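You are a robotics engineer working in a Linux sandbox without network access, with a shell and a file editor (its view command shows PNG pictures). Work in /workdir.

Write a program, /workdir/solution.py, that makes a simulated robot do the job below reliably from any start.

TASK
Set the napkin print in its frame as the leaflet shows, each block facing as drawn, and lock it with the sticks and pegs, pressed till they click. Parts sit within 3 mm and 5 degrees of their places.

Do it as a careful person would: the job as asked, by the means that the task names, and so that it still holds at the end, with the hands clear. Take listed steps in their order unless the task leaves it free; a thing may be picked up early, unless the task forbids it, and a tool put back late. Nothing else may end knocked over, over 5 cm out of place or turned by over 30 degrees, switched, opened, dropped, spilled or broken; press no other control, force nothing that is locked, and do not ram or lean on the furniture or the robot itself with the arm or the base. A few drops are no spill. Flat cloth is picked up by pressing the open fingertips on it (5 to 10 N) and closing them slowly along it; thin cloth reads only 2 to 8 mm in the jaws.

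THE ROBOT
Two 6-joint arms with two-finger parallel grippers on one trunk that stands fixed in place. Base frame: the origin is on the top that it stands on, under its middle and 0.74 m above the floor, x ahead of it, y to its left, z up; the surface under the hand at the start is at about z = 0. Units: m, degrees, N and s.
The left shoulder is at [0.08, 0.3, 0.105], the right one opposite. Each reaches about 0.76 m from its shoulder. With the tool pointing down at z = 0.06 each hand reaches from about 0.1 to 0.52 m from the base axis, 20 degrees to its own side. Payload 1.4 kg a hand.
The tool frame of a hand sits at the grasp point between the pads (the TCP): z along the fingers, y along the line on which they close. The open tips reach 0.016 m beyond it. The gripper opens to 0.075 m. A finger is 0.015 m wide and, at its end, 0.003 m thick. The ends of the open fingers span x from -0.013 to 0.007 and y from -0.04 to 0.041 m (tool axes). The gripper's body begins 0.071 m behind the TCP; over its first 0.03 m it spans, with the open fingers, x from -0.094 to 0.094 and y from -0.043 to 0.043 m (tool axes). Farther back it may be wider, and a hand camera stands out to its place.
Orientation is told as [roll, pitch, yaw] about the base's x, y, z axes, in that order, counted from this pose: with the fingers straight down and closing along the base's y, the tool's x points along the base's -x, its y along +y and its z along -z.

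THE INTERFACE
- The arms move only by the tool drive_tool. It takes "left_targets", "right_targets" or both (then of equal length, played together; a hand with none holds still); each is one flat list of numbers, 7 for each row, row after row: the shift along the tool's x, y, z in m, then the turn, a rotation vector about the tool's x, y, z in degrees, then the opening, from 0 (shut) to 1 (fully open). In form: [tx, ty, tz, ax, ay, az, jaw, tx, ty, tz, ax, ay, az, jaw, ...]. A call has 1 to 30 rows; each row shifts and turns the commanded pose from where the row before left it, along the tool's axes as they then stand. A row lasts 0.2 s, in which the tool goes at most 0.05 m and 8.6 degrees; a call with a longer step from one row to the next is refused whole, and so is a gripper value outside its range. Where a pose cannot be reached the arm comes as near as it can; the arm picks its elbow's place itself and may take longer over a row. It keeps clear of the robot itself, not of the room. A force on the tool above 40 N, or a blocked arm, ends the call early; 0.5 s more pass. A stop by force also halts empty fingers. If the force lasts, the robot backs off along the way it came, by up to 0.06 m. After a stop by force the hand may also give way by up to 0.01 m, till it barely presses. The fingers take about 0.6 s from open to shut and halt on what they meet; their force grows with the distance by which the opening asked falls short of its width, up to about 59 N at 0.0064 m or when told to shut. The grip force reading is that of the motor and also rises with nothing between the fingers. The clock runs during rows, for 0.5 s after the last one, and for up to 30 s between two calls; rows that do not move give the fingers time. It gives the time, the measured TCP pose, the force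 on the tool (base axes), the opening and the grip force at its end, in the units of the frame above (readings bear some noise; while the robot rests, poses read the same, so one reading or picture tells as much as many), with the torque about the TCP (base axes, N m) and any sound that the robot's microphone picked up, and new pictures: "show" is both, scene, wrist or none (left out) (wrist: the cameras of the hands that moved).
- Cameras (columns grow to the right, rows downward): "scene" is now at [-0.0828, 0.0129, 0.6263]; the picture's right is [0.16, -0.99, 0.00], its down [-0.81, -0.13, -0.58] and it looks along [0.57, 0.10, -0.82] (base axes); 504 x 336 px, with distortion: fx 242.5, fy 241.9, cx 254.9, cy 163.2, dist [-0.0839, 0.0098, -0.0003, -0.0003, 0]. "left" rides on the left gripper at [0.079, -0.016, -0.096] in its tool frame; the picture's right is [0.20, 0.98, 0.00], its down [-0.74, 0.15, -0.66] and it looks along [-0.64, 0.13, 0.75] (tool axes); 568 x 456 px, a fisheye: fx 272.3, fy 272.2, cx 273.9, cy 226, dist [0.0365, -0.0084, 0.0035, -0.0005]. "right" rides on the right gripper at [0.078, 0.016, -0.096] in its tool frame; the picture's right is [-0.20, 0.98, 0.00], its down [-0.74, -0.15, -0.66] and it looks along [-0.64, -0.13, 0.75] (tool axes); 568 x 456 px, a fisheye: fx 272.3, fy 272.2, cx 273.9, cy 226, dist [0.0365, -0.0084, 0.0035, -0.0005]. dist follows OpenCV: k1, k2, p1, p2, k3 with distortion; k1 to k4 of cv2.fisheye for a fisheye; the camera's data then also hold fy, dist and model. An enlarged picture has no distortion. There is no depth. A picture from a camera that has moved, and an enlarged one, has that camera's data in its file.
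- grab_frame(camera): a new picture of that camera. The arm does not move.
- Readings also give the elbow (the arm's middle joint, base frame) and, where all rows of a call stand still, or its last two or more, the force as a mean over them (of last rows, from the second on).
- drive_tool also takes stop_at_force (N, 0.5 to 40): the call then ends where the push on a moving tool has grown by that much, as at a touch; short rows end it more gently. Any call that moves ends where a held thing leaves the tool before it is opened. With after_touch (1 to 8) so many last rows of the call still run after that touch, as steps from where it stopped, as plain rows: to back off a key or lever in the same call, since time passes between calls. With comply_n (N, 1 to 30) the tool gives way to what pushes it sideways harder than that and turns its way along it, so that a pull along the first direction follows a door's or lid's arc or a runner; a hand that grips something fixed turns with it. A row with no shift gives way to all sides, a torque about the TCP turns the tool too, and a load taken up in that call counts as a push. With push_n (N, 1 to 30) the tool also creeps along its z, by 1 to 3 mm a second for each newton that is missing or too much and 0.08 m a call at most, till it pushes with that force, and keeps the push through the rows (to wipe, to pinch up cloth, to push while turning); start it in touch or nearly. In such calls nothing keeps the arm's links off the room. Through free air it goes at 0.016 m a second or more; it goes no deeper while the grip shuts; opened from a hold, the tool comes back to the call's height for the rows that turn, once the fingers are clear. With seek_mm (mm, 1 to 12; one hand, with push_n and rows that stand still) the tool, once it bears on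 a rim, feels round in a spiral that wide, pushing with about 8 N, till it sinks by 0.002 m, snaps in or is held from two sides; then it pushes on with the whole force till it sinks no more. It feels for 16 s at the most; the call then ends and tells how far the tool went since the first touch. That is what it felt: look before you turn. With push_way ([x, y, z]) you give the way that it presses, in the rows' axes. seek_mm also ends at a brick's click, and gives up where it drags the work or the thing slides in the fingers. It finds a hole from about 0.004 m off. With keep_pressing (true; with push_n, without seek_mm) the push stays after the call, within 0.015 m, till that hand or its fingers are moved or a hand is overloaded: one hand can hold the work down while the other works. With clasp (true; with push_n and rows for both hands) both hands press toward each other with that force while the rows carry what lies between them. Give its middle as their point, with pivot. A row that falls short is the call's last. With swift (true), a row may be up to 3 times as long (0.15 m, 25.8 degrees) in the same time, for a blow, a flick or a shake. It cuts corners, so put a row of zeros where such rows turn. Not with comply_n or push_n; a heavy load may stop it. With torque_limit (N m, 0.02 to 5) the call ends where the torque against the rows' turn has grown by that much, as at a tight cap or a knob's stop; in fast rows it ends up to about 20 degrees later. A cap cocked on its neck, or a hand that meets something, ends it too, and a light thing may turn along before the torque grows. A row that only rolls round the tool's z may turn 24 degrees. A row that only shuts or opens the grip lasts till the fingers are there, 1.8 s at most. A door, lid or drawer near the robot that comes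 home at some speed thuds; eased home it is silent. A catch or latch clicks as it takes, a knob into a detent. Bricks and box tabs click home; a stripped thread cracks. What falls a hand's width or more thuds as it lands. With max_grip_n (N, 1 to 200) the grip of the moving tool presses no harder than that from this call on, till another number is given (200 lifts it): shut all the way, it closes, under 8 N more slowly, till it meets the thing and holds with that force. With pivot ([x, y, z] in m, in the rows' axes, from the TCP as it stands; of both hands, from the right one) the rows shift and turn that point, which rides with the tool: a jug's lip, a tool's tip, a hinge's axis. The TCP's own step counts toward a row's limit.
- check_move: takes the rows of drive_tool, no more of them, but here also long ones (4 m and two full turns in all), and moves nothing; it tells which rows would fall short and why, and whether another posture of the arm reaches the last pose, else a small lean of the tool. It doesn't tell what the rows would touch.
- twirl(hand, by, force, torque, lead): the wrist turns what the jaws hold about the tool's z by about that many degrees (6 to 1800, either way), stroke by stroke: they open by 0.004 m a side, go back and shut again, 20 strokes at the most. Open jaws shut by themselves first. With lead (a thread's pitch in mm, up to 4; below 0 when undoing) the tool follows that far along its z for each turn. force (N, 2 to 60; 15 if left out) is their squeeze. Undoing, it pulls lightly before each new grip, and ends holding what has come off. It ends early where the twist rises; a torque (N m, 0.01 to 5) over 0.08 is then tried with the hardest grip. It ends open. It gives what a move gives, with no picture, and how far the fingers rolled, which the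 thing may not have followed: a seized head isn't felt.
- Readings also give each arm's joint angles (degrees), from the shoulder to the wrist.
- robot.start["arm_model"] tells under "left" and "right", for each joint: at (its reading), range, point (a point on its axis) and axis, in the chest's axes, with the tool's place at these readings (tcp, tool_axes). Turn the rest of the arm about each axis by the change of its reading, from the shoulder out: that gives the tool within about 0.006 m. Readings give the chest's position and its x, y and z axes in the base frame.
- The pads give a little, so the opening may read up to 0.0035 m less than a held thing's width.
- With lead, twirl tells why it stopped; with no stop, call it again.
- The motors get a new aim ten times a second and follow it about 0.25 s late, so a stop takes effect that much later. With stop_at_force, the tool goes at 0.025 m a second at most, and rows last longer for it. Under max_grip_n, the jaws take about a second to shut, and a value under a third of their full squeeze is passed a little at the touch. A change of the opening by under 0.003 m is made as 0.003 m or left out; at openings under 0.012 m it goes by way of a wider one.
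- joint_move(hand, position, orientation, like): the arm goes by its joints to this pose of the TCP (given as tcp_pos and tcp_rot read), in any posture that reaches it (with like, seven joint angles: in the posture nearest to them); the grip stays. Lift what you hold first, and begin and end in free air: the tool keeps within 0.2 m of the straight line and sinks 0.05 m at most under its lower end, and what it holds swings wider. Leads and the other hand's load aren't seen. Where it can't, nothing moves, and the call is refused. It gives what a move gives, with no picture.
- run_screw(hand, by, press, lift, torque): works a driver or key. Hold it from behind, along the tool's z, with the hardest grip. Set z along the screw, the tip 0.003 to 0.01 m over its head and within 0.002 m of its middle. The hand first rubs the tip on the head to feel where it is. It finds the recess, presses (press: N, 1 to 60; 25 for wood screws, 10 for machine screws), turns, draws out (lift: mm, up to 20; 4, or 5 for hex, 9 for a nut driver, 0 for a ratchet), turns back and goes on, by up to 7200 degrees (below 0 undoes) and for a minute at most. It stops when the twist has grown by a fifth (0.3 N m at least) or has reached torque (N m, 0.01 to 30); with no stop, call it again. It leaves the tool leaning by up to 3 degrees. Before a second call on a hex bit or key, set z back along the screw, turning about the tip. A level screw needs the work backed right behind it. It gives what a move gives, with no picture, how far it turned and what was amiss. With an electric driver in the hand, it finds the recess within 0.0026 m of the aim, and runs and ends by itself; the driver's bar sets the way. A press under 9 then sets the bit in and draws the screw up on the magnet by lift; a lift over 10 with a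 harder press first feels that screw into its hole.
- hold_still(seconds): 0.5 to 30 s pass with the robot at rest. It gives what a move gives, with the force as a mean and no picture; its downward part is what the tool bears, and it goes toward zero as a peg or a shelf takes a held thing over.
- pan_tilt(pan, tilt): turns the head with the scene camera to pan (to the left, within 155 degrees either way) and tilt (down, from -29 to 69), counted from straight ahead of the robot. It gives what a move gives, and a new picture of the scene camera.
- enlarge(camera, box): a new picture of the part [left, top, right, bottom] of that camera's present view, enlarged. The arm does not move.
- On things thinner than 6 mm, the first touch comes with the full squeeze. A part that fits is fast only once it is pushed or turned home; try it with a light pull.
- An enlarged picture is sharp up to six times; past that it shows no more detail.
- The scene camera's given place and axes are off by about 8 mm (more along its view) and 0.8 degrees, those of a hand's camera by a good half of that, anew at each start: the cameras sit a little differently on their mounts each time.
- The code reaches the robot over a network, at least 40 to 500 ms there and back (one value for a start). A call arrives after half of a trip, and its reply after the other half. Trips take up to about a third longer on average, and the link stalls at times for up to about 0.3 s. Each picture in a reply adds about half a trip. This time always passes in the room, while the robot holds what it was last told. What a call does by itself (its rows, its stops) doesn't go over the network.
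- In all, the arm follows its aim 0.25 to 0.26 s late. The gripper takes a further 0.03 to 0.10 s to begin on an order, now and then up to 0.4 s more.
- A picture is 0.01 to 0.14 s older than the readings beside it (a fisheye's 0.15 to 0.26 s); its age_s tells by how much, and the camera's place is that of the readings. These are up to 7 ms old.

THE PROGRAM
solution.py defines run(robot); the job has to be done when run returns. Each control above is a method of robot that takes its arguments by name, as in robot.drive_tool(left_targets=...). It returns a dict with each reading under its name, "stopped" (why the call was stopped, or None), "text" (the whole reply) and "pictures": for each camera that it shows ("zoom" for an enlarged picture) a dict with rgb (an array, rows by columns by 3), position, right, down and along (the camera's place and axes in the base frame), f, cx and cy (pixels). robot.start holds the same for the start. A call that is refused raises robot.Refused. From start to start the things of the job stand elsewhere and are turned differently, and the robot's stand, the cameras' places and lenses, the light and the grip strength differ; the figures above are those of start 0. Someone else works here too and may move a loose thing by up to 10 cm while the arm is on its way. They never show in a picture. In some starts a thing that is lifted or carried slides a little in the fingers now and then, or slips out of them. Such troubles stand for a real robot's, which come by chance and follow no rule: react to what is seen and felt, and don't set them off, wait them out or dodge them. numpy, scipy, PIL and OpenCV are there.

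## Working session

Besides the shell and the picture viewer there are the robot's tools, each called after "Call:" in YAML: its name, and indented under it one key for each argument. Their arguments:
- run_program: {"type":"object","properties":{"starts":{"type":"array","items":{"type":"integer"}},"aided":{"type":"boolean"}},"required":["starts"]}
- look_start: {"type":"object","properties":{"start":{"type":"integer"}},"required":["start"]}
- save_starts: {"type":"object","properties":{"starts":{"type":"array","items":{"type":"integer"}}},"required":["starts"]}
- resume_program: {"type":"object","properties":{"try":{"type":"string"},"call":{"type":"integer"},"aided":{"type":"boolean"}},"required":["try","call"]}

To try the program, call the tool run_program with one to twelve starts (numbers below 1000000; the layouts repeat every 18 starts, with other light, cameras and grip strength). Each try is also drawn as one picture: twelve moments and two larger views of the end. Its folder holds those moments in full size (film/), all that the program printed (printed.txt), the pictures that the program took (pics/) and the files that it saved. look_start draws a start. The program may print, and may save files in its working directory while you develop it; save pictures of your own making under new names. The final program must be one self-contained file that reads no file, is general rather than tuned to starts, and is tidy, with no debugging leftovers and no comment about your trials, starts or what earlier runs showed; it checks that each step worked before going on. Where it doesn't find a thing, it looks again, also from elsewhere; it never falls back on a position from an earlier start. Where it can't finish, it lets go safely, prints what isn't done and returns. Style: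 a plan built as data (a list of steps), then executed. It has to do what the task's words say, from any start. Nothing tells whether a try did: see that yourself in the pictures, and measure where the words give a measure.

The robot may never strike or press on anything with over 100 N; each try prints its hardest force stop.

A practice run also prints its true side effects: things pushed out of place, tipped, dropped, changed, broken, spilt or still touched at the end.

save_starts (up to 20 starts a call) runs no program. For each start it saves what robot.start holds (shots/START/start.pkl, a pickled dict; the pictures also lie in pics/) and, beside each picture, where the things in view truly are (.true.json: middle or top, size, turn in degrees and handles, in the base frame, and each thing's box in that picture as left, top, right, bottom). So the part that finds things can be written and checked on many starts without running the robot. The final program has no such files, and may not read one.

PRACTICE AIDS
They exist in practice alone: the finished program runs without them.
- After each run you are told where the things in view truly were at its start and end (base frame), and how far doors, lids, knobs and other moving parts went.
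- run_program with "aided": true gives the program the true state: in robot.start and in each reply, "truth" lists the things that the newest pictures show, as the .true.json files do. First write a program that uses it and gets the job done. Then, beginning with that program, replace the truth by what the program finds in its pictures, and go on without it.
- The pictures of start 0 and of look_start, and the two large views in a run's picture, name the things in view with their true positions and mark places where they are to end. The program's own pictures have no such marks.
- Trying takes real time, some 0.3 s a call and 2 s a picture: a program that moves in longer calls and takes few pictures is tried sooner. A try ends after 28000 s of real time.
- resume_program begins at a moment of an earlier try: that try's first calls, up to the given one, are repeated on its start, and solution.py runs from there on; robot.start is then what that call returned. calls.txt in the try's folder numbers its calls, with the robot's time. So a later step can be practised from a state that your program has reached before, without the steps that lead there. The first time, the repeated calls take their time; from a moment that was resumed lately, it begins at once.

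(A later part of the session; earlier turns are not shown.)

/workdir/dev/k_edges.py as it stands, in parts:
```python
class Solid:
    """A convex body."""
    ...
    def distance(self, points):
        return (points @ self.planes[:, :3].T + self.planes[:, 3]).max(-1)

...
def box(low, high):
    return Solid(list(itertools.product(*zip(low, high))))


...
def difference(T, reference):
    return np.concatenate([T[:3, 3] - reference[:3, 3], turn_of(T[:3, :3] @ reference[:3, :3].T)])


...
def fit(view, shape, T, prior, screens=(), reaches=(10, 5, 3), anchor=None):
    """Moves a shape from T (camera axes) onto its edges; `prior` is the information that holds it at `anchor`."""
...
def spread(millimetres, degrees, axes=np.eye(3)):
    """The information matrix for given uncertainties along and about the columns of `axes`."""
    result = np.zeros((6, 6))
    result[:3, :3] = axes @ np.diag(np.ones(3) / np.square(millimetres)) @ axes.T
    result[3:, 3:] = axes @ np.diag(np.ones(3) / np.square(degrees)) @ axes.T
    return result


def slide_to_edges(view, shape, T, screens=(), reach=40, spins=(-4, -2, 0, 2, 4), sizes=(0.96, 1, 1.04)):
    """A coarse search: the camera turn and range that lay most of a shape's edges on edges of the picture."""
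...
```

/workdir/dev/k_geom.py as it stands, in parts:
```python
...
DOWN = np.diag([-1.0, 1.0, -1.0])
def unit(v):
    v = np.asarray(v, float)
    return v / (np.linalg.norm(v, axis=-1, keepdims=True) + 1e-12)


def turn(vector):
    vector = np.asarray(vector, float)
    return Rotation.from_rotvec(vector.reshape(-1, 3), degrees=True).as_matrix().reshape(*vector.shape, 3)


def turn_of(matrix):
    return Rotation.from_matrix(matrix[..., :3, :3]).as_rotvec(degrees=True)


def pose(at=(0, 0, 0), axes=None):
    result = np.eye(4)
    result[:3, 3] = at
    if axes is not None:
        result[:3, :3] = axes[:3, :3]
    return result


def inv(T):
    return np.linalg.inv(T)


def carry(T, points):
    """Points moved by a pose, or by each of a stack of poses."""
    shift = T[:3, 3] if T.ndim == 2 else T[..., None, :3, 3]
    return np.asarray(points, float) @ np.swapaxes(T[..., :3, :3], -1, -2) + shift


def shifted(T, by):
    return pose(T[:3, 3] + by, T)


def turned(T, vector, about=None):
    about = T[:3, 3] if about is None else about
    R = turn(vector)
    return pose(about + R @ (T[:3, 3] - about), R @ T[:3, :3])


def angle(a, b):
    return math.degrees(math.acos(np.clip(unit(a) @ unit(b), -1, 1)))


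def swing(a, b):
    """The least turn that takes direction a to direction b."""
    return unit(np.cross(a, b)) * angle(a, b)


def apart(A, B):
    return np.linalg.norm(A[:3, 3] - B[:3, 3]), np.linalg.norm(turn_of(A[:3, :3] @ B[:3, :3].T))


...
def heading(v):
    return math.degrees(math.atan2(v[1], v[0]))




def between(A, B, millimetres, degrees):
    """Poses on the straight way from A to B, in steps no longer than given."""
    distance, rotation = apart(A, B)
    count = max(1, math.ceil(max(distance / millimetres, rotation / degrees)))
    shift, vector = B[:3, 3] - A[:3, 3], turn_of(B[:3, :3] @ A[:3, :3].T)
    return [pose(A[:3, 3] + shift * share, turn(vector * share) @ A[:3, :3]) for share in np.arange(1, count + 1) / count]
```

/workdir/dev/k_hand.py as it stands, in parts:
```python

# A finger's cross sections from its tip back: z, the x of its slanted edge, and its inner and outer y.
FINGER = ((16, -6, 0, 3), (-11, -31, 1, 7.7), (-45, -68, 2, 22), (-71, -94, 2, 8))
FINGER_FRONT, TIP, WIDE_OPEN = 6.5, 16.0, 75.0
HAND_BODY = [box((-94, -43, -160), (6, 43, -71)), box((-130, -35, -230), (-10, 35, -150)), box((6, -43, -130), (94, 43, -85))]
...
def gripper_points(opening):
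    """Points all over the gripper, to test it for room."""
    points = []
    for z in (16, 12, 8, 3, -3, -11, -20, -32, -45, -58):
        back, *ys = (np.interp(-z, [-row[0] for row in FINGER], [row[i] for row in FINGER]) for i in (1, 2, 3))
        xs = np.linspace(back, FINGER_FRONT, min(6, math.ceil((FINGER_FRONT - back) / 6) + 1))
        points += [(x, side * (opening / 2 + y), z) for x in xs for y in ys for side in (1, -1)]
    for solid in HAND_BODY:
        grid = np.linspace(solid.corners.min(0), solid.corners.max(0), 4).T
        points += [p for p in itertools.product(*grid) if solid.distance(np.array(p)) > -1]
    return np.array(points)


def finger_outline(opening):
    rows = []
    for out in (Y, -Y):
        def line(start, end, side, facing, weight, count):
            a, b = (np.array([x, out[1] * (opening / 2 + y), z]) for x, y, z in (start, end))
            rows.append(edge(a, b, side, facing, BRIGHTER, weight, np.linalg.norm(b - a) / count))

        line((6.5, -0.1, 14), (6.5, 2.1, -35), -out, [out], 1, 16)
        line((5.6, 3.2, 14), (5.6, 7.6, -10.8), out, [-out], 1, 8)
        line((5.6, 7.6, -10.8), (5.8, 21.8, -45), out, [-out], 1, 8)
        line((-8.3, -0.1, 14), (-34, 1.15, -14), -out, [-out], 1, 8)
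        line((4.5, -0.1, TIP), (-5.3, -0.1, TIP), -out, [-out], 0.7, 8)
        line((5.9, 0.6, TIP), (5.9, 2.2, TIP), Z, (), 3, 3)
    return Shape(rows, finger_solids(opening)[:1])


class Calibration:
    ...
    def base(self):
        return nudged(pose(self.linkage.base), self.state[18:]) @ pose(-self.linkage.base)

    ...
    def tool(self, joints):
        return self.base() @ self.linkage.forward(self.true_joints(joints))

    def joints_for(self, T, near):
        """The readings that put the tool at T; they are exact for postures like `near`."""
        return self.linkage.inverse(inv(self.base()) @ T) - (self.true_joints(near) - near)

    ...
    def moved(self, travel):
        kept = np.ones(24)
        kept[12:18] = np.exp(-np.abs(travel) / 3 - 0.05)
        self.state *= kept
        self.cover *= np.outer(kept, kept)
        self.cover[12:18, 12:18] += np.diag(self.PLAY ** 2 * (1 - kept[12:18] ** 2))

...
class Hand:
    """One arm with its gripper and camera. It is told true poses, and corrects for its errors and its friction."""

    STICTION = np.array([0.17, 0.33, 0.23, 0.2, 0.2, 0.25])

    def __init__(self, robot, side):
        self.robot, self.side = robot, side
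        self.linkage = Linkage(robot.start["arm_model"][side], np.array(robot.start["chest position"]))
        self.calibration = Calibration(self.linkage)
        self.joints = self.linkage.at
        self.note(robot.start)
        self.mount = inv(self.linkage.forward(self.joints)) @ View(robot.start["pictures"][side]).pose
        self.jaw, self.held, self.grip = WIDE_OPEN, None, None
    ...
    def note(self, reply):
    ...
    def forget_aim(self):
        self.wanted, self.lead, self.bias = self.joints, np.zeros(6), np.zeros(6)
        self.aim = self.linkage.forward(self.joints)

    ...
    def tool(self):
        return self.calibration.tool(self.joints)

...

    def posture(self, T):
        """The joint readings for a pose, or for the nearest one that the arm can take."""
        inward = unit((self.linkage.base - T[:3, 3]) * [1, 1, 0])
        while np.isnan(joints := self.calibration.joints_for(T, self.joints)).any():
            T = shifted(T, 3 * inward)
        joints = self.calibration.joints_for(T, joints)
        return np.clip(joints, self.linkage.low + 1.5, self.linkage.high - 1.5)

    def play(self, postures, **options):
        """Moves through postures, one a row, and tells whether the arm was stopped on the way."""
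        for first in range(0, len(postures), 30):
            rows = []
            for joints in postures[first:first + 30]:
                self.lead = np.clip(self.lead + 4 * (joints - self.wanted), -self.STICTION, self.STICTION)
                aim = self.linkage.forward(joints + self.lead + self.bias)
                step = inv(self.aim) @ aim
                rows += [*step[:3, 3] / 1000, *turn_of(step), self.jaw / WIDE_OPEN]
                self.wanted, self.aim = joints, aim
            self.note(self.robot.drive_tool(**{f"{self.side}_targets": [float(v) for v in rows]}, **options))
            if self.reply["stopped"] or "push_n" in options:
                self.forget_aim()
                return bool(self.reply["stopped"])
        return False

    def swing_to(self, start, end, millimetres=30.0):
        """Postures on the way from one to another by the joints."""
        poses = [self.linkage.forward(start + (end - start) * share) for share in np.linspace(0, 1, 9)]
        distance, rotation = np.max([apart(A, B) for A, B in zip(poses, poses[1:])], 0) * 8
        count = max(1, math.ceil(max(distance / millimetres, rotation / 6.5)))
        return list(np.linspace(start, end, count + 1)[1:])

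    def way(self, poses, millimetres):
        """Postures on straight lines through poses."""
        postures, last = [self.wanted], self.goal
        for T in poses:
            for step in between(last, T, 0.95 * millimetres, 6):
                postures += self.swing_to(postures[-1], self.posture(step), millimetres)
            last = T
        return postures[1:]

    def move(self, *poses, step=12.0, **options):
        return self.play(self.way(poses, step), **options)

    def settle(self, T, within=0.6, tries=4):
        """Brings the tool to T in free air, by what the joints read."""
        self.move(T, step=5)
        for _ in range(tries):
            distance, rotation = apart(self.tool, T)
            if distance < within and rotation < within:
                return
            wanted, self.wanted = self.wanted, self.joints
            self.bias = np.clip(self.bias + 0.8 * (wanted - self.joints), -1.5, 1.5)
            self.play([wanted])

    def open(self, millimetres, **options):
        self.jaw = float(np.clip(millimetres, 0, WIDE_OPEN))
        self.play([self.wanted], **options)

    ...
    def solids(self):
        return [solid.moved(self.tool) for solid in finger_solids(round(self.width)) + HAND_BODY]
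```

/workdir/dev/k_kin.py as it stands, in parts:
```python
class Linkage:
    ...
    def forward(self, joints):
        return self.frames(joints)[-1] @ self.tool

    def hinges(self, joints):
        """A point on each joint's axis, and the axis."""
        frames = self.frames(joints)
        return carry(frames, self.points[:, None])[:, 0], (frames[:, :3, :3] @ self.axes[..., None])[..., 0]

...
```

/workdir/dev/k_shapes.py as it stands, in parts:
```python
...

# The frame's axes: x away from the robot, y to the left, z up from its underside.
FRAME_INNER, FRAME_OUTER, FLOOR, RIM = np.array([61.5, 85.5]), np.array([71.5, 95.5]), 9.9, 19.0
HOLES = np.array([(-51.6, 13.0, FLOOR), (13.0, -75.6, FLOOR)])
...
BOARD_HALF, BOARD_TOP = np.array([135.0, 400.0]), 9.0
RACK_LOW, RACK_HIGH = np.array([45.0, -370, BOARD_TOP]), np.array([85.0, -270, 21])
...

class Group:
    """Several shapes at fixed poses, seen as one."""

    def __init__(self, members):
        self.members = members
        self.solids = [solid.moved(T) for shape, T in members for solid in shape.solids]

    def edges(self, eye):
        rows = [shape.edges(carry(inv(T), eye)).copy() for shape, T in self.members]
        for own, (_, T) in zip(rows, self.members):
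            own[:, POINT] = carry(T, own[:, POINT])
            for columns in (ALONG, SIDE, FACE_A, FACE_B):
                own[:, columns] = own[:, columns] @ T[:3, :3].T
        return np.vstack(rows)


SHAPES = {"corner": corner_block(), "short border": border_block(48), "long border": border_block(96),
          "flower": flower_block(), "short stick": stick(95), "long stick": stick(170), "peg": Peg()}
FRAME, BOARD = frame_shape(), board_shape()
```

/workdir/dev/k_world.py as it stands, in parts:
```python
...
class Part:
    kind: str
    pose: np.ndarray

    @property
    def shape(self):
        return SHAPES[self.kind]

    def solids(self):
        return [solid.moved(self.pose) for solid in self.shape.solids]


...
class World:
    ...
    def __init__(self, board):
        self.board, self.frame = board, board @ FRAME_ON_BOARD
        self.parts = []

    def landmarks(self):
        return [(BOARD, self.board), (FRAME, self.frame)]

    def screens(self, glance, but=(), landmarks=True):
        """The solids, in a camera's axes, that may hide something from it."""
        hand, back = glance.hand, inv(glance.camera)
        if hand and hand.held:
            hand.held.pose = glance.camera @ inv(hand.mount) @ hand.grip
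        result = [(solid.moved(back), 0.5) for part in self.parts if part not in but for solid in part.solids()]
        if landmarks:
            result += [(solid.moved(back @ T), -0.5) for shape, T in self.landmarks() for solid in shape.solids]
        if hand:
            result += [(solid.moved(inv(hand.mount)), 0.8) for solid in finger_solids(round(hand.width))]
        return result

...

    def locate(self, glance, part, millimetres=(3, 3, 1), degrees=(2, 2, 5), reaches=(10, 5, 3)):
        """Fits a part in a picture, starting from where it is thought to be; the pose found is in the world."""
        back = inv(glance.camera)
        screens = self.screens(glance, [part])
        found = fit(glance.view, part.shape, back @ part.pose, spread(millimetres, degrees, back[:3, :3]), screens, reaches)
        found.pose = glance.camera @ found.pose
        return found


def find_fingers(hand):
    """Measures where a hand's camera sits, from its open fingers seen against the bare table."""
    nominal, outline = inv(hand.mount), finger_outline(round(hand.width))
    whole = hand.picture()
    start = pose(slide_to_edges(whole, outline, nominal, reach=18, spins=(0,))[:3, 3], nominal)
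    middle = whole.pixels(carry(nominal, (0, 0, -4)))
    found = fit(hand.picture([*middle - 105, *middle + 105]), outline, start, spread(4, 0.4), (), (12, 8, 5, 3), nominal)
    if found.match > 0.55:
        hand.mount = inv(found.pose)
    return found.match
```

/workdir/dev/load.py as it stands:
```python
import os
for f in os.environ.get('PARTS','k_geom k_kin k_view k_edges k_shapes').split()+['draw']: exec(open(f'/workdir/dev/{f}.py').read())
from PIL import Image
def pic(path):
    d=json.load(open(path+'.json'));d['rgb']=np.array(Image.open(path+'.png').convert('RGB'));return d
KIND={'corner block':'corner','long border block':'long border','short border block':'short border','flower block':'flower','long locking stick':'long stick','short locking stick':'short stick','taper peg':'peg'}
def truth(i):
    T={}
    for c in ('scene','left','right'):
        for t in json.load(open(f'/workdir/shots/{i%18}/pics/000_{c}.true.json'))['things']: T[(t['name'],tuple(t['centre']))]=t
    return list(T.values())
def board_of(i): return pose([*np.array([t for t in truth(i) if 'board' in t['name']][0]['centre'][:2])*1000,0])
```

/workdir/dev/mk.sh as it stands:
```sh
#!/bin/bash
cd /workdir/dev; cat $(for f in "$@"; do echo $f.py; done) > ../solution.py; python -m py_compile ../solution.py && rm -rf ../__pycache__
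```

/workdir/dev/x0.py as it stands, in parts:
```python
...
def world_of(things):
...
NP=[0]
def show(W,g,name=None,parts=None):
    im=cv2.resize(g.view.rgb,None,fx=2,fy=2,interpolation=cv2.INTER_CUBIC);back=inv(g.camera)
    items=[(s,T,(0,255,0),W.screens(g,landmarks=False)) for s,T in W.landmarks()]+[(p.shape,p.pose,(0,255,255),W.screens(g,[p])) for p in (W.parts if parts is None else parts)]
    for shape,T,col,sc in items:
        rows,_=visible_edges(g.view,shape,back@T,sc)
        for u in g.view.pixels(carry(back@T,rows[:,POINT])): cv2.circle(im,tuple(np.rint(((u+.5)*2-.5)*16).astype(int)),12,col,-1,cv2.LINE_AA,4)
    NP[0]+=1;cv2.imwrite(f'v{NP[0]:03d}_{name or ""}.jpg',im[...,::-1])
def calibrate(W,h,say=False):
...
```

```bash
cd /workdir; python - <<'E'
s=open('/workdir/dev/k_hand.py').read()
s=s.replace("FINGER = ((16, -6, 0, 3),","FINGER = ((17, -6, 0, 2.8),").replace("6.5, 16.0, 75.0","6.5, 17.0, 75.0").replace("for z in (16, 12, 8,","for z in (TIP, 13, 8,")
s=s.replace("(4.5, -0.1, TIP), (-5.3, -0.1, TIP)","(4.5, -0.1, 16), (-5.3, -0.1, 16)").replace("(5.9, 0.6, TIP), (5.9, 2.2, TIP)","(5.9, 0.6, 16), (5.9, 2.2, 16)")
s=s.replace('''    STICTION = np.array([0.17, 0.33, 0.23, 0.2, 0.2, 0.25])
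''','''    STICTION = np.array([0.17, 0.33, 0.28, 0.25, 0.2, 0.25])
    TREMOR = np.outer([0.8, -0.68, 0.56, -0.44, 0.32, -0.2, 0.1, 0], [0.55, 1, 1, 1, 0.7, 0.8])
    STIFFNESS = np.array([1.4, 1.4, 1.4, 0.18, 0.18, 0.18])
''')
s=s.replace("self.wanted, self.lead, self.bias = self.joints, np.zeros(6), np.zeros(6)","self.wanted, self.lead = self.joints, np.zeros(6)")
a=s.index("    def posture(self, T):");b=s.index("    def swing_to")
s=s[:a]+'''    def posture(self, T):
        """The joint readings for a pose; the tool points farther outward where the reach asks for it."""
        outward = np.cross(unit((T[:3, 3] - self.linkage.base) * [1, 1, 0]), Z)
        for lean in range(90):
            leaning = turned(T, lean * outward)
            joints = self.calibration.joints_for(leaning, self.joints)
            if joints[3] < self.linkage.high[3] - 2:
                joints = self.calibration.joints_for(leaning, joints)
                return np.clip(joints, self.linkage.low + 1.5, self.linkage.high - 1.5)
        raise Trouble("a pose is out of reach")

    def play(self, postures, tremble=False, **options):
        """Moves through postures, one a row, and tells whether the arm was stopped on the way.

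        Each aim leads its posture by the joints' friction. A fading tremor at the end shakes that friction out.
        """
        aims = []
        for joints in postures:
            self.lead = np.clip(self.lead + 4 * (joints - self.wanted), -self.STICTION, self.STICTION)
            self.wanted = joints
            aims.append(joints + self.lead)
        if tremble:
            aims += list(self.wanted + self.TREMOR)
        for first in range(0, len(aims), 30):
            rows = []
            for aim in map(self.linkage.forward, aims[first:first + 30]):
                step, self.aim = inv(self.aim) @ aim, aim
                rows += [*step[:3, 3] / 1000, *turn_of(step), self.jaw / WIDE_OPEN]
            self.note(self.robot.drive_tool(**{f"{self.side}_targets": [float(v) for v in rows]}, **options))
            if self.reply["stopped"]:
                self.forget_aim()
                return True
        if tremble:
            self.forget_aim()
        return False

'''+s[b:]
a=s.index("    def settle(");b=s.index("    def open(")
s=s[:a]+'''    def settle(self, T, within=0.8, step=8.0):
        """Brings the tool to T in free air, by what the joints read."""
        target = self.calibration.tool(self.posture(T))
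        for _ in range(3):
            if self.move(T, step=step, tremble=True) or max(apart(self.tool, target)) < within:
                break

    def give(self, force, point):
        """How far the joints' aims must lie beyond their posture to press with a force at a point of the tool."""
        points, axes = self.linkage.hinges(self.joints)
        levers = carry(self.linkage.forward(self.joints), point) - points
        return np.cross(axes, levers) @ force / 1000 / self.STIFFNESS

'''+s[b:]
s=s.replace('''

# A finger's cross''','''

class Trouble(Exception):
    """A step did not go as planned."""


# A finger's cross''',1)
open('/workdir/dev/k_hand.py','w').write(s)
E
cat > dev/k_plan.py <<'E'


def clearance(points, solids, far=12.0):
    """How near each set of points comes to any of the solids, up to `far`."""
    result, flat = np.full(len(points), far), points.reshape(-1, 3)
    owner = np.repeat(np.arange(len(points)), points.shape[1])
    order = np.argsort(flat[:, 2])
    flat, owner = flat[order], owner[order]
    least, most = flat.min(0), flat.max(0)
    for solid in solids:
        low, high = solid.corners.min(0) - far, solid.corners.max(0) + far
        if np.all(low < most) and np.all(high > least):
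            below = flat[:np.searchsorted(flat[:, 2], high[2])]
            near = np.flatnonzero(np.all((below > low) & (below < high), 1))
            np.minimum.at(result, owner[near], solid.distance(flat[near]))
    return result


def room_for(tools, openings, solids):
    points = np.array([gripper_points(round(opening)) for opening in openings])
    return clearance(points @ tools[:, :3, :3].transpose(0, 2, 1) + tools[:, None, :3, 3], solids)


def reach_cost(hand, tools, rise=18):
    """What it costs a hand to take these poses, coming from above; infinite where it cannot."""
    stack = np.array([tools, tools])
    stack[1, ..., 2, 3] += rise
    margin = hand.linkage.margin(hand.calibration.joints_for(stack, hand.linkage.at)).min(0)
    lean = np.degrees(np.arccos(np.clip(-tools[..., 2, 2], -1, 1)))
    return np.where(margin > 3, 0.5 * (lean / 30) ** 2 + 0.04 * np.maximum(12 - margin, 0), np.inf)


@functools.cache
def grasps_of(kind):
    """The ways to hold a part: tool poses in its axes, the widths between the pads, and what each costs."""
    shape, found = SHAPES[kind], []
    if kind == "peg":
        faces, middles, depths = [Y], [(16 * Z, 0)], [(4, 0)]
    else:
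        faces = [axis for axis in (X, Y, Z) if shape.half @ axis < 30]
        middles = [(0 * X, 0)] + [(way * (shape.half[0] - 13) * X, 1) for way in (1, -1) if shape.half[0] > 30]
        depths = [(4.5, 0), (2, 0.1), (0, 0.2), (-2, 0.5)]
    for face, sign, lean in itertools.product(faces, (1, -1), range(0, 360, 15)):
        approach, width = turn(face * lean) @ np.roll(face, 1), 2 * shape.half @ face
        axes = np.column_stack([np.cross(sign * face, approach), sign * face, approach])
        for (middle, off_centre), (depth, shallow) in itertools.product(middles, depths):
            grasp = pose(middle + (depth - TIP) * approach, axes)
            if clearance(carry(grasp, gripper_points(round(width + 2)))[None], shape.solids)[0] > 0:
                found.append((grasp, width, off_centre + shallow))
    return [np.array(column) for column in zip(*found)]


@dataclass
class Drop:
    """Where a part is let go, and where it then rests; `rest` is None at the part's final place."""
    release: np.ndarray
    rest: int = None
    cost: float = 0.0


@dataclass
class Hop:
    """One carry of a part by one hand."""
    hand: Hand
    grasp: np.ndarray
    width: float
    release: np.ndarray
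    rest: np.ndarray
    cost: float


class Route:
    """Finds the cheapest chain of carries that brings a part to its place, by way of free spots on the board."""

    CARRY, PICK_GAP, RELEASE_GAP = 2.0, 11.0, 4.0

    def __init__(self, world, hands, part, goals):
        self.world, self.hands, self.part = world, hands, part
        self.grasps, self.widths, self.costs = grasps_of(part.kind)
        self.solids = world.obstacles(but=part)
        self.rests, self.drops = [part.pose], list(goals)

    def first_hop(self):
        hop = self.search()
        if hop is None or hop.cost > 2 * self.CARRY + 1:
            self.add_stages()
            hop = self.search()
        return hop

    def add_stages(self):
        shape, present = self.part.shape, self.part.pose[2, :3]
        others = [solid for solid in self.solids if solid.corners[:, 2].max() > BOARD_TOP + 1]
        outline = np.linspace(shape.corners, shape.corners * [-1, 1, 1], 9).reshape(-1, 3)
        turning = self.part.kind != "peg" and abs(present[2]) < 0.7 or present[2] < -0.7
        for lying, tilts in resting_ways(self.part.kind, present, turning):
            rests = [self.world.board @ pose(spot + BOARD_TOP * Z, turn(yaw * Z)) @ lying
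                     for spot, yaw in self.world.spots(self.part, bool(tilts))]
            for rest, room in zip(rests, clearance(carry(np.array(rests), outline), others)):
                if room >= 12:
                    self.rests.append(rest)
                    for tilt in [0 * X] + tilts:
                        release = rest @ pose(axes=turn(tilt))
                        release = shifted(release, (BOARD_TOP - carry(release, shape.corners)[:, 2].min()) * Z)
                        self.drops.append(Drop(release, len(self.rests) - 1, np.linalg.norm(tilt) / 50))

    def rough_costs(self, poses):
        """For each hand, grasp and pose of the part: the cost as far as the reach and the table decide it."""
        tools = np.array(poses) @ self.grasps[:, None]
        result = np.full((len(self.hands), *tools.shape[:2]), np.inf)
        fair = tools[..., 2, 2] < -0.25
        fair[fair] = carry(tools[fair], np.vstack([solid.corners for solid in HAND_BODY]))[..., 2].min(1) > 1
        for costs, hand in zip(result, self.hands):
            costs[fair] = reach_cost(hand, tools[fair])
        return result

    def refine(self, costs, place, gap):
        """Adds to the costs of holding the part at one pose what the lack of room there costs."""
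        open_to = np.flatnonzero(np.isfinite(costs).any(0))
        room = room_for(place @ self.grasps[open_to], self.widths[open_to] + gap, self.solids)
        costs[:, open_to] += np.where(room > 0.9, 0.15 * np.maximum(3.5 - room, 0), np.inf)

    def search(self):
        take, leave = self.rough_costs(self.rests), self.rough_costs([drop.release for drop in self.drops])
        take += self.costs[:, None] + self.CARRY
        leads_to = np.array([-1 if drop.rest is None else drop.rest for drop in self.drops])
        extra, refined = np.array([drop.cost for drop in self.drops]), set()
        while True:
            to_go, choices = np.full(len(self.rests), np.inf), []
            for _ in range(3):
                after = leave + (extra + np.append(to_go, 0)[leads_to])
                total = (take + after.min(-1)[..., None]).reshape(-1, len(self.rests))
                to_go = total.min(0)
                choices.insert(0, (total.argmin(0), after.argmin(-1).ravel()))
            if not np.isfinite(to_go[0]):
                return None
            rest, hops, known = 0, [], len(refined)
            for holds, drops in choices:
                drop = drops[holds[rest]]
                hops.append((*divmod(holds[rest], len(self.grasps)), self.drops[drop]))
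                for key, costs, place, gap in ((("take", rest), take[..., rest], self.rests[rest], self.PICK_GAP),
                                               (("leave", drop), leave[..., drop], self.drops[drop].release, self.RELEASE_GAP)):
                    if key not in refined and np.isfinite(costs).any():
                        refined.add(key)
                        self.refine(costs, place, gap)
                if (rest := leads_to[drop]) < 0:
                    break
            if len(refined) == known:
                hand, grasp, drop = hops[0]
                return Hop(self.hands[hand], self.grasps[grasp], self.widths[grasp], drop.release,
                           None if drop.rest is None else self.rests[drop.rest], to_go[0])


def resting_ways(kind, up, turning):
    """How a part may be laid down on the way: its poses on a top, each with the tilts from which it falls into it."""
    if kind == "peg":
        return [(PEG_LYING, [])]
    half, nearest = SHAPES[kind].half, np.eye(3)[np.abs(up).argmax()] * np.sign(up[np.abs(up).argmax()])
    ups = [Z, -Z] if "stick" in kind and turning else [Z] if nearest[2] > -1 or "stick" in kind else [X, -X, Y, -Y]
    tilts = [way * 20 * axis for way in (1, -1) for axis in ((X,) if half[0] > 30 else (X, Y))] if turning else []
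    ways = [(up, tilts) for up in ups] + ([(nearest, [])] if turning else [])
    return [(pose(abs(half @ up) * Z, turn(180 * X if up[2] < 0 else swing(up, Z))), tilts) for up, tilts in ways]
E
```

```text
(no output)
```

```bash
cd /workdir; python - <<'E'
s=open('/workdir/dev/k_plan.py').read()
s=s.replace('''        turning = self.part.kind != "peg" and abs(present[2]) < 0.7 or present[2] < -0.7
        for lying, tilts in resting_ways(self.part.kind, present, turning):
            rests = [self.world.board @ pose(spot + BOARD_TOP * Z, turn(yaw * Z)) @ lying
                     for spot, yaw in self.world.spots(self.part, bool(tilts))]
''','''        for lying, tilts in resting_ways(self.part.kind, present):
            spots = self.edge_spots() if tilts and shape.half[0] > 30 else self.free_spots(others)
            rests = [self.world.board @ pose((x, y, BOARD_TOP), turn(yaw * Z)) @ lying for x, y, yaw in spots]
''')
s=s.replace('''    def rough_costs(''','''    def free_spots(self, others):
        """Places on the felt, well apart and near the middle between the arms, each with many headings."""
        grid = np.array(list(itertools.product(range(-105, 106, 15), range(-360, 361, 15), [BOARD_TOP + 5])))
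        at, reach = carry(self.world.board, grid), min(self.part.shape.half[0], 15)
        room = clearance(at[:, None], others, 70.0) - reach
        spots = []
        for index in np.argsort(np.abs(at[:, 1]) + 0.5 * np.abs(at[:, 0] - 260) - 2 * room):
            if room[index] > 20 and all(math.dist(grid[index], spot) > 65 for spot in spots):
                spots.append(grid[index])
        return [(x, y, yaw) for x, y, _ in spots[:9] for yaw in range(0, 360, 30)]

    def edge_spots(self):
        """Places where a long part's end juts out over the board's edge, so that a finger fits under it."""
        x, y = BOARD_HALF + 29 - self.part.shape.half[0]
        return ([(-x, along, yaw) for along in range(-360, 361, 30) for yaw in (0, 180)]
                + [(along, side * y, yaw) for along in range(-120, 121, 30) for side in (1, -1) for yaw in (90, -90)])

    def rough_costs(''')
a=s.index("def resting_ways")
s=s[:a]+'''def resting_ways(kind, up):
    """How a part may be laid down on the way: its poses on a top, each with the tilts from which it falls into it."""
    if kind == "peg":
        return [(PEG_LYING, [])]
    half, top = SHAPES[kind].half, nearest_axis(up)
    ways = [(top, [])]
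    if top[2] < 1:
        tilts = [way * 20 * axis for way in (1, -1) for axis in ((X,) if half[0] > 30 else (X, Y))]
        ways += [(face, tilts) for face in ([Z, -Z] if "stick" in kind else [Z] if top[2] == 0 else [Y, -Y])]
    return [(pose(abs(half @ face) * Z, turn(180 * X if face[2] < 0 else swing(face, Z))), tilts) for face, tilts in ways]
'''
open('/workdir/dev/k_plan.py','w').write(s)
s=open('/workdir/dev/k_geom.py').read()
s=s.replace('''def apart(''','''def nearest_axis(v):
    index = np.abs(v).argmax()
    return np.eye(3)[index] * np.sign(v[index])


def apart(''')
open('/workdir/dev/k_geom.py','w').write(s)
s=open('/workdir/dev/k_shapes.py').read()
s=s.replace('''# The frame's axes:''','''PEG_LYING = pose(8 * Z, turn(80 * Y))

# The frame's axes:''')
s=s.replace('''class Group:''','''def post(x, y, radius, height):
    return Solid([radius * turn(a * Z) @ X + (x, y, z) for a in range(0, 360, 45) for z in (0, height)])


class Group:''')
open('/workdir/dev/k_shapes.py','w').write(s)
s=open('/workdir/dev/k_world.py').read()
s=s.replace('''    kind: str
    pose: np.ndarray
''','''    kind: str
    pose: np.ndarray
    step: "Step" = None
''')
s=s.replace('''        self.parts = []
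''','''        self.parts = []
        self.fixtures = [box((-300, -900, -30), (900, 900, 0)), post(0, 0, 48, 700), post(60, 300, 65, 150), post(60, -300, 65, 150)]
        self.fixtures += [solid.moved(T) for shape, T in self.landmarks() for solid in shape.solids]
''')
s=s.replace('''    def screens(''','''    def obstacles(self, but=None):
        return self.fixtures + [solid for part in self.parts if part is not but for solid in part.solids()]

    def ground(self, point):
        """The height of the top under a point."""
        on_board = carry(inv(self.board), point)[:2]
        if np.all(np.abs(carry(inv(self.frame), point)[:2]) < FRAME_INNER):
            return BOARD_TOP + FLOOR
        if np.all((on_board > RACK_LOW[:2]) & (on_board < RACK_HIGH[:2])):
            return RACK_HIGH[2]
        return BOARD_TOP if np.all(np.abs(on_board) < BOARD_HALF) else 0.0

    def rested(self, kind, T):
        """The nearest pose in which a part lies plainly on the top under it."""
        if kind == "peg":
            return pose((*T[:2, 3], self.ground(T[:3, 3])), turn(heading(T[:3, 2]) * Z)) @ PEG_LYING
        face = nearest_axis(T[2, :3])
        height = self.ground(T[:3, 3]) + abs(SHAPES[kind].half @ face)
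        return pose((*T[:2, 3], height), turn(swing(T[:3, :3] @ face, Z)) @ T[:3, :3])

    def screens(''')
a=s.index("    def locate(");b=s.index("def find_fingers")
s=s[:a]+'''    def locate(self, glance, part, T, millimetres, degrees, reaches=(10, 5, 3), axes=np.eye(3), anchor=None):
        """Fits a part in a picture, starting from the pose T, which may be off by so much along and about `axes`."""
        back = inv(glance.camera)
        found = fit(glance.view, part.shape, back @ T, spread(millimetres, degrees, back[:3, :3] @ axes),
                    self.screens(glance, [part]), reaches, None if anchor is None else back @ anchor)
        found.pose = glance.camera @ found.pose
        return found

    def examine(self, glance, part):
        """Looks for a part near its last known pose; returns how well it was seen."""
        found = self.locate(glance, part, part.pose, (3, 3, 1.5), (3, 3, 5))
        if found.match < 0.6:
            back = inv(glance.camera)
            start = glance.camera @ slide_to_edges(glance.view, part.shape, back @ part.pose, self.screens(glance, [part]),
                                                   27, range(-20, 21, 5), (1,))
            found = max(found, self.locate(glance, part, start, (4, 4, 3), (5, 5, 6)), key=lambda s: s.match)
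        flat = self.rested(part.kind, found.pose)
        if apart(flat, tidied(part.kind, found.pose))[0] < 3 and angle(flat[2, :3], tidied(part.kind, found.pose)[2, :3]) < 7:
            resting = self.locate(glance, part, flat, (3, 3, 0.4), (0.3, 0.3, 5), (5, 3))
            if resting.match > found.match - 0.04:
                found = resting
        if found.match > SEEN:
            part.pose = tidied(part.kind, found.pose)
        return found.match


SEEN = 0.4


def tidied(kind, T):
    """Of the poses in which a part looks the same, the one by which it is known."""
    if kind == "peg":
        return pose(T[:3, 3], turn(heading(T[:3, 2]) * Z) @ turn(angle(T[:3, 2], Z) * Y))
    if "stick" in kind and T[2, 2] < -0.7:
        return T @ pose(axes=turn(180 * X))
    return T


'''+s[b:]
open('/workdir/dev/k_world.py','w').write(s)
E
cat > dev/k_steps.py <<'E'


@dataclass(frozen=True)
class Step:
    """One part's place in the frame's axes, and the ways in which it is pushed home."""
    name: str
    kind: str
    x: float
    y: float
    yaw: float = 0.0

    @property
    def pose(self):
        height = 16.5 if self.kind == "peg" else SHAPES[self.kind].half[2]
        return pose((self.x, self.y, FLOOR + height), turn(self.yaw * Z))


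# The leaflet, row by row from the far side; the print is packed into the frame's far left corner.
PLAN = [
    Step("far left corner", "corner", 49.5, 73.5, -90),
    Step("far border", "long border", 49.5, 13.5, -90),
    Step("far right corner", "corner", 49.5, -46.5, 180),
    Step("left border", "short border", 13.5, 73.5, 0),
    Step("flower", "flower", 13.5, 13.5, -90),
    Step("right border", "short border", 13.5, -46.5, 180),
    Step("near left corner", "corner", -22.5, 73.5, 0),
    Step("near border", "long border", -22.5, 13.5, 90),
    Step("near right corner", "corner", -22.5, -46.5, 90),
    Step("short stick", "short stick", 13.5, -63.5, 0),
    Step("long stick", "long stick", -39.5, 0, 90),
    Step("near peg", "peg", *HOLES[0, :2]),
    Step("right peg", "peg", *HOLES[1, :2]),
]
E
cat > dev/k_job.py <<'E'


class Job:
    """The skills, from carrying one part to setting the whole print."""

    OVERHEAD = 70.0

    def __init__(self, robot, world):
        self.robot, self.world = robot, world
        self.hands = [Hand(robot, "left"), Hand(robot, "right")]
        self.busy = list(self.hands)

    # Getting about.

    def outline(self, hand):
        points = gripper_points(round(hand.jaw if hand.held is None else hand.width))
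        return points if hand.held is None else np.vstack([points, carry(hand.grip, hand.held.shape.corners)])

    def raised(self, hand, T, height=OVERHEAD):
        return shifted(T, max(0, height - carry(T, self.outline(hand))[:, 2].min()) * Z)

    def travel(self, hand, T, tremble=False):
        """Brings a hand to T: up, over everything that lies about, and down again."""
        for other in [other for other in self.busy if other is not hand]:
            self.busy.remove(other)
            self.park(other)
        self.busy = [hand]
        self.fly(hand, T, tremble)

    def fly(self, hand, T, tremble=False):
        obstacles, ways = self.world.obstacles(but=hand.held), []
        for height, tucked in ((self.OVERHEAD, False), (self.OVERHEAD + 40, False), (self.OVERHEAD, True)):
            up = hand.way(hand.goal, self.raised(hand, hand.goal, height), 14)
            over = self.raised(hand, T, height)
            down = [hand.posture(over)] + hand.way(over, T, 14)
            stops = [up[-1], *[hand.tucked(end) for end in (up[-1], down[0]) if tucked], down[0]]
            across = [joints for a, b in zip(stops, stops[1:]) for joints in hand.swing_to(a, b)]
            tools = np.array([hand.calibration.tool(joints) for joints in across])
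            ways.append((clearance(carry(tools, self.outline(hand)), obstacles).min(), up + across + down))
            if ways[-1][0] > 8:
                break
        if hand.play(max(ways, key=lambda way: way[0])[1], tremble):
            raise Trouble(f"the {hand.side} arm was stopped on its way")

    def park(self, hand):
        outward = turn(math.copysign(75, hand.linkage.base[1]) * Z)
        self.fly(hand, pose(hand.linkage.base + outward @ (300, 0, 130), outward @ DOWN))

    # Taking and leaving.

    def pick(self, part, hop):
        """Takes a part as planned; returns False if it turns out to lie otherwise than thought."""
        hand, planned = hop.hand, part.pose
        hand.jaw = WIDE_OPEN
        self.travel(hand, part.pose @ hop.grasp @ pose(-50 * Z))
        for back, opening in ((50, hop.width + 24), (22, hop.width + Route.PICK_GAP)):
            if self.world.examine(self.world.glance(hand), part) < SEEN:
                raise Trouble(f"the {part.kind} is not where it was")
            distance, rotation = apart(part.pose, planned)
            if distance > 6 or rotation > 8:
                return False
            hand.jaw = min(opening, WIDE_OPEN)
            if back > 30:
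                hand.settle(part.pose @ hop.grasp @ pose(-22 * Z))
        hand.settle(part.pose @ hop.grasp)
        hand.open(0, max_grip_n=40)
        if not hop.width - 4.5 < hand.width < hop.width + 2:
            raise Trouble(f"the grip on the {part.kind} reads {hand.width:.1f} mm")
        expected = inv(hop.grasp)
        hand.held, hand.grip = part, pose((inv(hand.tool) @ part.pose)[:3, 3] * [1, 0, 1] + expected[1, 3] * Y, expected)
        return True

    def check_grip(self, hand):
        """Looks at the frame and at the part in the fingers, and corrects both the arm and the grip by that."""
        glance, part = self.world.glance(hand), hand.held
        tool = glance.camera @ inv(hand.mount)
        found = self.world.locate(glance, part, tool @ hand.grip, (2.5, 0.4, 2.5), (0.8, 4, 0.8), axes=tool[:3, :3])
        if found.match < SEEN:
            raise Trouble(f"the {part.kind} has slipped")
        hand.grip, part.pose = inv(tool) @ found.pose, found.pose
        return found.match

    def let_go(self, hand, width, away):
        part = hand.held
        part.pose = self.world.rested(part.kind, hand.tool @ hand.grip)
        hand.held = None
        hand.open(width + Route.RELEASE_GAP)
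        hand.move(shifted(hand.goal, away), step=8)

    def put_down(self, hop):
        hand, part = hop.hand, hop.hand.held
        self.travel(hand, shifted(hop.release, 20 * Z) @ inv(hand.grip))
        self.check_grip(hand)
        hand.settle(shifted(hop.release, 1 * Z) @ inv(hand.grip))
        hand.move(shifted(hop.release, -1.5 * Z) @ inv(hand.grip), step=2)
        hand.held, part.pose = None, hop.rest
        hand.open(hop.width + 5)
        hand.open(hop.width + 14)
        hand.move(hand.goal @ pose(-45 * Z), step=8)
        self.world.examine(self.world.glance(hand), part)

    # Setting parts in the frame.

    def packed(self, step):
        """A part's place as the parts already set allow it, and for each axis whether one of them borders on it."""
        T, half = step.pose, np.abs(step.pose[:3, :3]) @ SHAPES[step.kind].half
        bordered = [False, False]
        for part in self.world.parts:
            if part.step not in (None, step) and part.kind != "peg":
                due, now = (carry(P, part.shape.corners) for P in (part.step.pose, inv(self.world.frame) @ part.pose))
                for axis in (0, 1):
                    beyond, beside = due.min(0) - step.pose[:3, 3] - half, np.abs(due.mean(0) - step.pose[:3, 3]) - half - np.ptp(due, axis=0) / 2
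                    if abs(beyond[axis]) < 2 and beside[1 - axis] < 2:
                        T[axis, 3] = min(T[axis, 3], now[:, axis].min() - half[axis])
                        bordered[axis] = True
        return T, bordered

    def goals(self, step):
        if step.kind == "peg":
            return [Drop(self.world.frame @ step.pose @ pose(axes=turn(yaw * Z))) for yaw in range(0, 360, 15)]
        place = self.packed(step)[0]
        same = [np.eye(3)] + [turn(180 * axis) for axis in (X, Y, Z) if "stick" in step.kind]
        gaps = {"long stick": [(8, 0)], "short stick": [(0, 8)]}.get(step.kind, [(0, 0), (8, 0), (0, 8)])
        return [Drop(self.world.frame @ shifted(place, (-x, -y, 0)) @ pose(axes=R), None, (x + y) / 10)
                for x, y in gaps for R in same]

    def set_block(self, step, hop):
        hand, part, frame = hop.hand, hop.hand.held, self.world.frame
        place = self.packed(step)[0]
        free = np.abs((inv(frame) @ hop.release)[:2, 3] - place[:2, 3]) < 4
        slide = frame[:3, :2] @ (free * (step.kind != "long stick"))
        entry = shifted(hop.release, -3.5 * slide)
        if step.kind == "long stick":
            entry = turned(shifted(entry, -4 * frame[:3, 1] + 8 * Z), -5 * frame[:3, 0])
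        self.travel(hand, shifted(entry, 29 * Z) @ inv(hand.grip), tremble=True)
        self.check_grip(hand)
        hand.settle(shifted(entry, 27 * Z) @ inv(hand.grip))
        hand.settle(shifted(entry, 2 * Z) @ inv(hand.grip))
        self.check_grip(hand)
        print("   low", difference(part.pose, shifted(entry, 2 * Z)))
        if step.kind == "long stick":
            path = [shifted(entry, 1.5 * Z + 8 * frame[:3, 1]), shifted(hop.release, 3 * frame[:3, 1] + Z),
                    shifted(hop.release, 2 * frame[:3, 1] - 2 * Z), shifted(hop.release, -2 * Z)]
        else:
            path = [shifted(entry, 1.2 * Z), shifted(hop.release, 1.2 * Z + 2.5 * slide), shifted(hop.release, -1.5 * Z + slide)]
        hand.move(*[T @ inv(hand.grip) for T in path], step=2)
        self.let_go(hand, hop.width, 30 * Z)
        part.step = step
        self.world.examine(self.world.glance(hand), part)
        return hand

    def misfit(self, part):
        """How far a part set in the frame is from its place: x, y, z and the angle."""
        now, due = inv(self.world.frame) @ part.pose, part.step.pose
        rotation = apart(now, due)[1]
        if "stick" in part.kind:
            rotation = min(apart(now, due @ pose(axes=R))[1] for R in [np.eye(3), *turn(180 * np.eye(3))])
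        return np.append(now[:3, 3] - due[:3, 3], rotation)

    def push(self, part, axis, force=2.0):
        """Pushes a part home along one of the frame's axes with the shut fingertips."""
        frame, way = self.world.frame, self.world.frame[:3, axis]
        across = np.cross(Z, way)
        half = np.abs(part.step.pose[axis, :3]) @ part.shape.half
        rear = (carry(part.pose, part.shape.corners) @ way).min()
        touch = part.pose[:3, 3] * [1, 1, 0] + (rear - 3 - part.pose[:3, 3] @ way) * way
        if part.kind == "long stick":
            touch += 13 * frame[:3, 1]
        home = (frame @ part.step.pose)[:3, 3] @ way - half - 3
        options = []
        for height, side, roll, lean in itertools.product((5, 11.5), (1, -1), (12, 22), range(-30, 31, 10)):
            axes = turn(-roll * across) @ turn(lean * way) @ np.column_stack([side * across, side * way, -Z])
            tip = touch + (BOARD_TOP + FLOOR + height + 6 * abs(math.sin(math.radians(lean)))) * Z
            options.append((pose(tip - 3 * way - TIP * axes[:, 2], axes), height / 20))
        tools, costs = (np.array(column) for column in zip(*options))
        room = room_for(tools, np.zeros(len(tools)), self.world.obstacles())
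        costs = [reach_cost(hand, tools) + np.where(room > 1.5, costs, np.inf) + 0.5 * (hand not in self.busy) for hand in self.hands]
        which, best = np.unravel_index(np.argmin(costs), np.shape(costs))
        if not np.isfinite(costs[which][best]):
            raise Trouble(f"no hand can push the {part.step.name}")
        hand, start = self.hands[which], tools[best]
        hand.jaw = 0.0
        self.travel(hand, shifted(start, 24 * Z), tremble=True)
        self.world.glance(hand)
        hand.settle(start)
        end = shifted(start, (home - touch @ way + 3) * way)
        path = hand.way(hand.goal, end, 2)
        extra = hand.give(force * way, TIP * Z)
        hand.play(path + [path[-1] + share * extra for share in (0.25, 0.5, 0.75, 1, 1, 1)])
        print("   push", hand.side, best, difference(hand.tool, end), hand.force)
        back = hand.posture(shifted(hand.tool, -2 * way))
        hand.play(hand.swing_to(hand.wanted, back, 6))
        hand.move(shifted(hand.goal, 30 * Z - 3 * way), step=8)
        return hand
E
python - <<'E'
s=open('/workdir/dev/k_hand.py').read()
a=s.index("    def way(");b=s.index("    def settle(")
s=s[:a]+'''    def way(self, start, end, millimetres):
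        """Postures on the straight line from one pose to another."""
        postures = [self.posture(start)]
        for T in between(start, end, 0.95 * millimetres, 6):
            postures += self.swing_to(postures[-1], self.posture(T), millimetres)
        return postures[1:]

    def tucked(self, joints):
        """A posture with the same heading and roll in which the arm is drawn in and the hand is high."""
        home = self.posture(pose(self.linkage.base + (250, 0, 150), DOWN))
        return np.array([joints[0], *home[1:5], joints[5]])

    def move(self, *poses, step=12.0, **options):
        poses = [self.goal, *poses]
        return self.play([joints for A, B in zip(poses, poses[1:]) for joints in self.way(A, B, step)], **options)

'''+s[b:]
open('/workdir/dev/k_hand.py','w').write(s)
E
cat > dev/e6.py <<'E'
def spy(J):
    W=J.world;g0=W.glance;ex=W.examine;cg=J.check_grip
    def glance(h):
        t0=h.tool;g=g0(h);W.last=g;print('    glance',h.side,'t',h.reply['time'],round(g.match,2),difference(h.tool,t0));return g
    def examine(g,p):
        T=p.pose;m=ex(g,p);print('    examine',p.kind,round(m,2),difference(p.pose,T),'v',NP[0]+1);show(W,g,p.kind[:5]);return m
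    def check(h):
        T=h.grip
        try: m=cg(h);print('    grip',round(m,2),difference(h.grip,T),'w',h.width,'v',NP[0]+1)
        finally: show(W,W.last,'grip')
    W.glance=glance;W.examine=examine;J.check_grip=check
def run(robot):
    W=world_of(robot.start['truth']);J=Job(robot,W);L,R=J.hands
    park(R);calibrate(W,L);park(L);calibrate(W,R);J.busy=[R];spy(J)
    for step in PLAN[:11]:
        part=None
        for attempt in range(5):
            t=time.process_time();goals=J.goals(step)
            hops=[(Route(W,J.hands,p,goals).first_hop(),p) for p in ([part] if part else W.parts) if p.kind==step.kind and p.step is None]
            hop,part=min([x for x in hops if x[0]],key=lambda x:x[0].cost)
            T=part.pose@hop.grasp
            print(step.name,hop.hand.side,'cost',round(hop.cost,2),'from',part.pose[:3,3],'lean',round(angle(T[:3,2],-Z)),'tip',carry(T,TIP*Z)[2].round(1),'to',(inv(W.frame)@hop.release)[:3,3],'final' if hop.rest is None else 'stage','plan s',round(time.process_time()-t,1))
            if not J.pick(part,hop): continue
            if hop.rest is not None: J.put_down(hop);continue
            h=J.set_block(step,hop);print('  misfit',J.misfit(part))
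            for axis in (0,1):
                if J.misfit(part)[axis]<-2.2 and not (axis==1 and step.kind=='long stick'):
                    h=J.push(part,axis,4 if 'stick' in step.kind else 2);part.pose=shifted(part.pose,-J.misfit(part)[axis]*np.eye(3)[axis]);W.examine(W.glance(h),part);print('  misfit',J.misfit(part))
            break
    for h in J.hands: J.park(h)
    pickle.dump([(p.kind,p.pose) for p in W.parts],open('parts.pkl','wb'))
E
dev/mk.sh k_geom k_kin k_view k_edges k_shapes k_hand k_world k_plan k_steps k_job x0 e6
cat > /tmp/p.py <<'E'
import os;os.environ['PARTS']='k_geom k_kin k_view k_edges k_shapes k_hand k_world k_plan k_steps k_job x0'
exec(open('/workdir/dev/load.py').read())
class Rb: pass
for i in map(int,sys.argv[1:]):
    rb=Rb();rb.start=pickle.load(open(f'shots/{i}/start.pkl','rb'))
    W=world_of(truth(i));J=Job(rb,W)
    for p in W.parts: p.pose=W.rested(p.kind,p.pose)
    print('layout',i,W.board[:2,3],len(W.parts))
    for step in PLAN:
        part=None
        for attempt in range(5):
            t=time.process_time();goals=J.goals(step)
            hops=[(Route(W,J.hands,p,goals).first_hop(),p) for p in ([part] if part else W.parts) if p.kind==step.kind and p.step is None]
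            hops=[x for x in hops if x[0]]
            if not hops: print(step.name,'NONE');break
            hop,part=min(hops,key=lambda x:x[0].cost);T=part.pose@hop.grasp
            print(step.name,hop.hand.side,'cost',round(hop.cost,2),'from',part.pose[:3,3],'lean',round(angle(T[:3,2],-Z)),round(angle((hop.release@hop.grasp)[:3,2],-Z)),'tip',carry(T,TIP*Z)[2].round(1),'to',(inv(W.frame)@hop.release)[:3,3],'final' if hop.rest is None else 'stage','s',round(time.process_time()-t,1))
            if hop.rest is None: part.pose=W.frame@step.pose;part.step=step;break
            part.pose=tidied(part.kind,hop.rest)
E
python /tmp/p.py 0 4
```

```text
layout 0 [325.  50.] 13
far left corner left cost 2.35 from [203.  230.   20.6] lean 0 0 tip 20.6 to [49.5 73.5 21.5] final s 0.2
far border left cost 2.35 from [309.  296.   20.6] lean 0 0 tip 20.6 to [49.5 13.5 21.5] final s 0.2
far right corner left cost 2.35 from [235.  280.   20.6] lean 0 0 tip 20.6 to [ 49.5 -46.5  21.5] final s 0.1
left border left cost 2.35 from [244.  -80.   20.6] lean 0 0 tip 20.6 to [13.5 73.5 21.5] final s 0.1
flower right cost 5.4 from [ 309.  -340.    20.6] lean 0 0 tip 16.1 to [  65.  -165.    11.6] stage s 0.4
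flower right cost 3.4 from [ 355.  -115.    20.6] lean 0 0 tip 16.1 to [ 5.5 13.5 21.5] final s 0.1
right border left cost 5.18 from [326.  215.   20.6] lean 0 0 tip 16.1 to [ -70.  -135.    11.6] stage s 0.2
right border left cost 3.18 from [220.  -85.   20.6] lean 0 0 tip 16.1 to [ 13.5 -54.5  21.5] final s 0.0
near left corner left cost 2.88 from [294.  399.   20.6] lean 15 15 tip 22.5 to [-22.5  73.5  21.5] final s 0.1
near border left cost 3.18 from [430.  232.   20.6] lean 0 0 tip 16.1 to [-30.5  13.5  21.5] final s 0.0
near right corner left cost 3.43 from [ 267.  -129.    20.6] lean 15 15 tip 16.3 to [-30.5 -46.5  21.5] final s 0.0
short stick right cost 3.18 from [ 437. -186.   18.] lean 0 0 tip 13.5 to [ 13.5 -71.5  18.9] final s 0.2
long stick left cost 3.18 from [410.  50.  18.] lean 0 0 tip 13.5 to [-47.5   0.   18.9] final s 0.1
near peg right cost 3.81 from [445. -81.  17.] lean 35 45 tip 16.5 to [-51.6  13.   26.4] final s 0.1
right peg NONE
layout 4 [325. 100.] 13
far left corner left cost 2.35 from [175.   88.   11.6] lean 0 0 tip 11.6 to [49.5 73.5 21.5] final s 0.1
far border left cost 2.35 from [359.  273.   20.6] lean 0 0 tip 20.6 to [49.5 13.5 21.5] final s 0.1
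far right corner left cost 2.35 from [415.  240.   20.6] lean 0 0 tip 20.6 to [ 49.5 -46.5  21.5] final s 0.1
left border left cost 3.18 from [268.  -38.   20.6] lean 0 0 tip 16.1 to [ 5.5 73.5 21.5] final s 0.2
flower left cost 3.24 from [ 235.  -113.    20.6] lean 0 0 tip 16.1 to [ 5.5 13.5 21.5] final s 0.1
right border right cost 3.2 from [362.  -74.   20.6] lean 0 0 tip 16.1 to [ 13.5 -54.5  21.5] final s 0.0
near left corner left cost 2.88 from [246.  463.   20.6] lean 15 15 tip 22.5 to [-22.5  73.5  21.5] final s 0.1
near border left cost 5.18 from [342.  434.   20.6] lean 0 0 tip 16.1 to [ -25.  -165.    11.6] stage s 0.3
near border left cost 3.18 from [265.  -65.   20.6] lean 0 0 tip 16.1 to [-30.5  13.5  21.5] final s 0.1
near right corner left cost 3.39 from [175.  332.   11.6] lean 0 0 tip 11.6 to [-30.5 -46.5  21.5] final s 0.0
short stick right cost 3.78 from [ 308. -312.    9.] lean 0 0 tip 11.0 to [ 13.5 -71.5  18.9] final s 0.0
long stick left cost 3.28 from [440.  37.  18.] lean 0 0 tip 13.5 to [-47.5   0.   18.9] final s 0.1
near peg right cost 3.81 from [ 319. -219.   17.] lean 35 45 tip 16.5 to [-51.6  13.   26.4] final s 0.0
right peg right cost 3.81 from [ 320. -167.   17.] lean 35 45 tip 16.5 to [ 13.  -75.6  26.4] final s 0.0
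```

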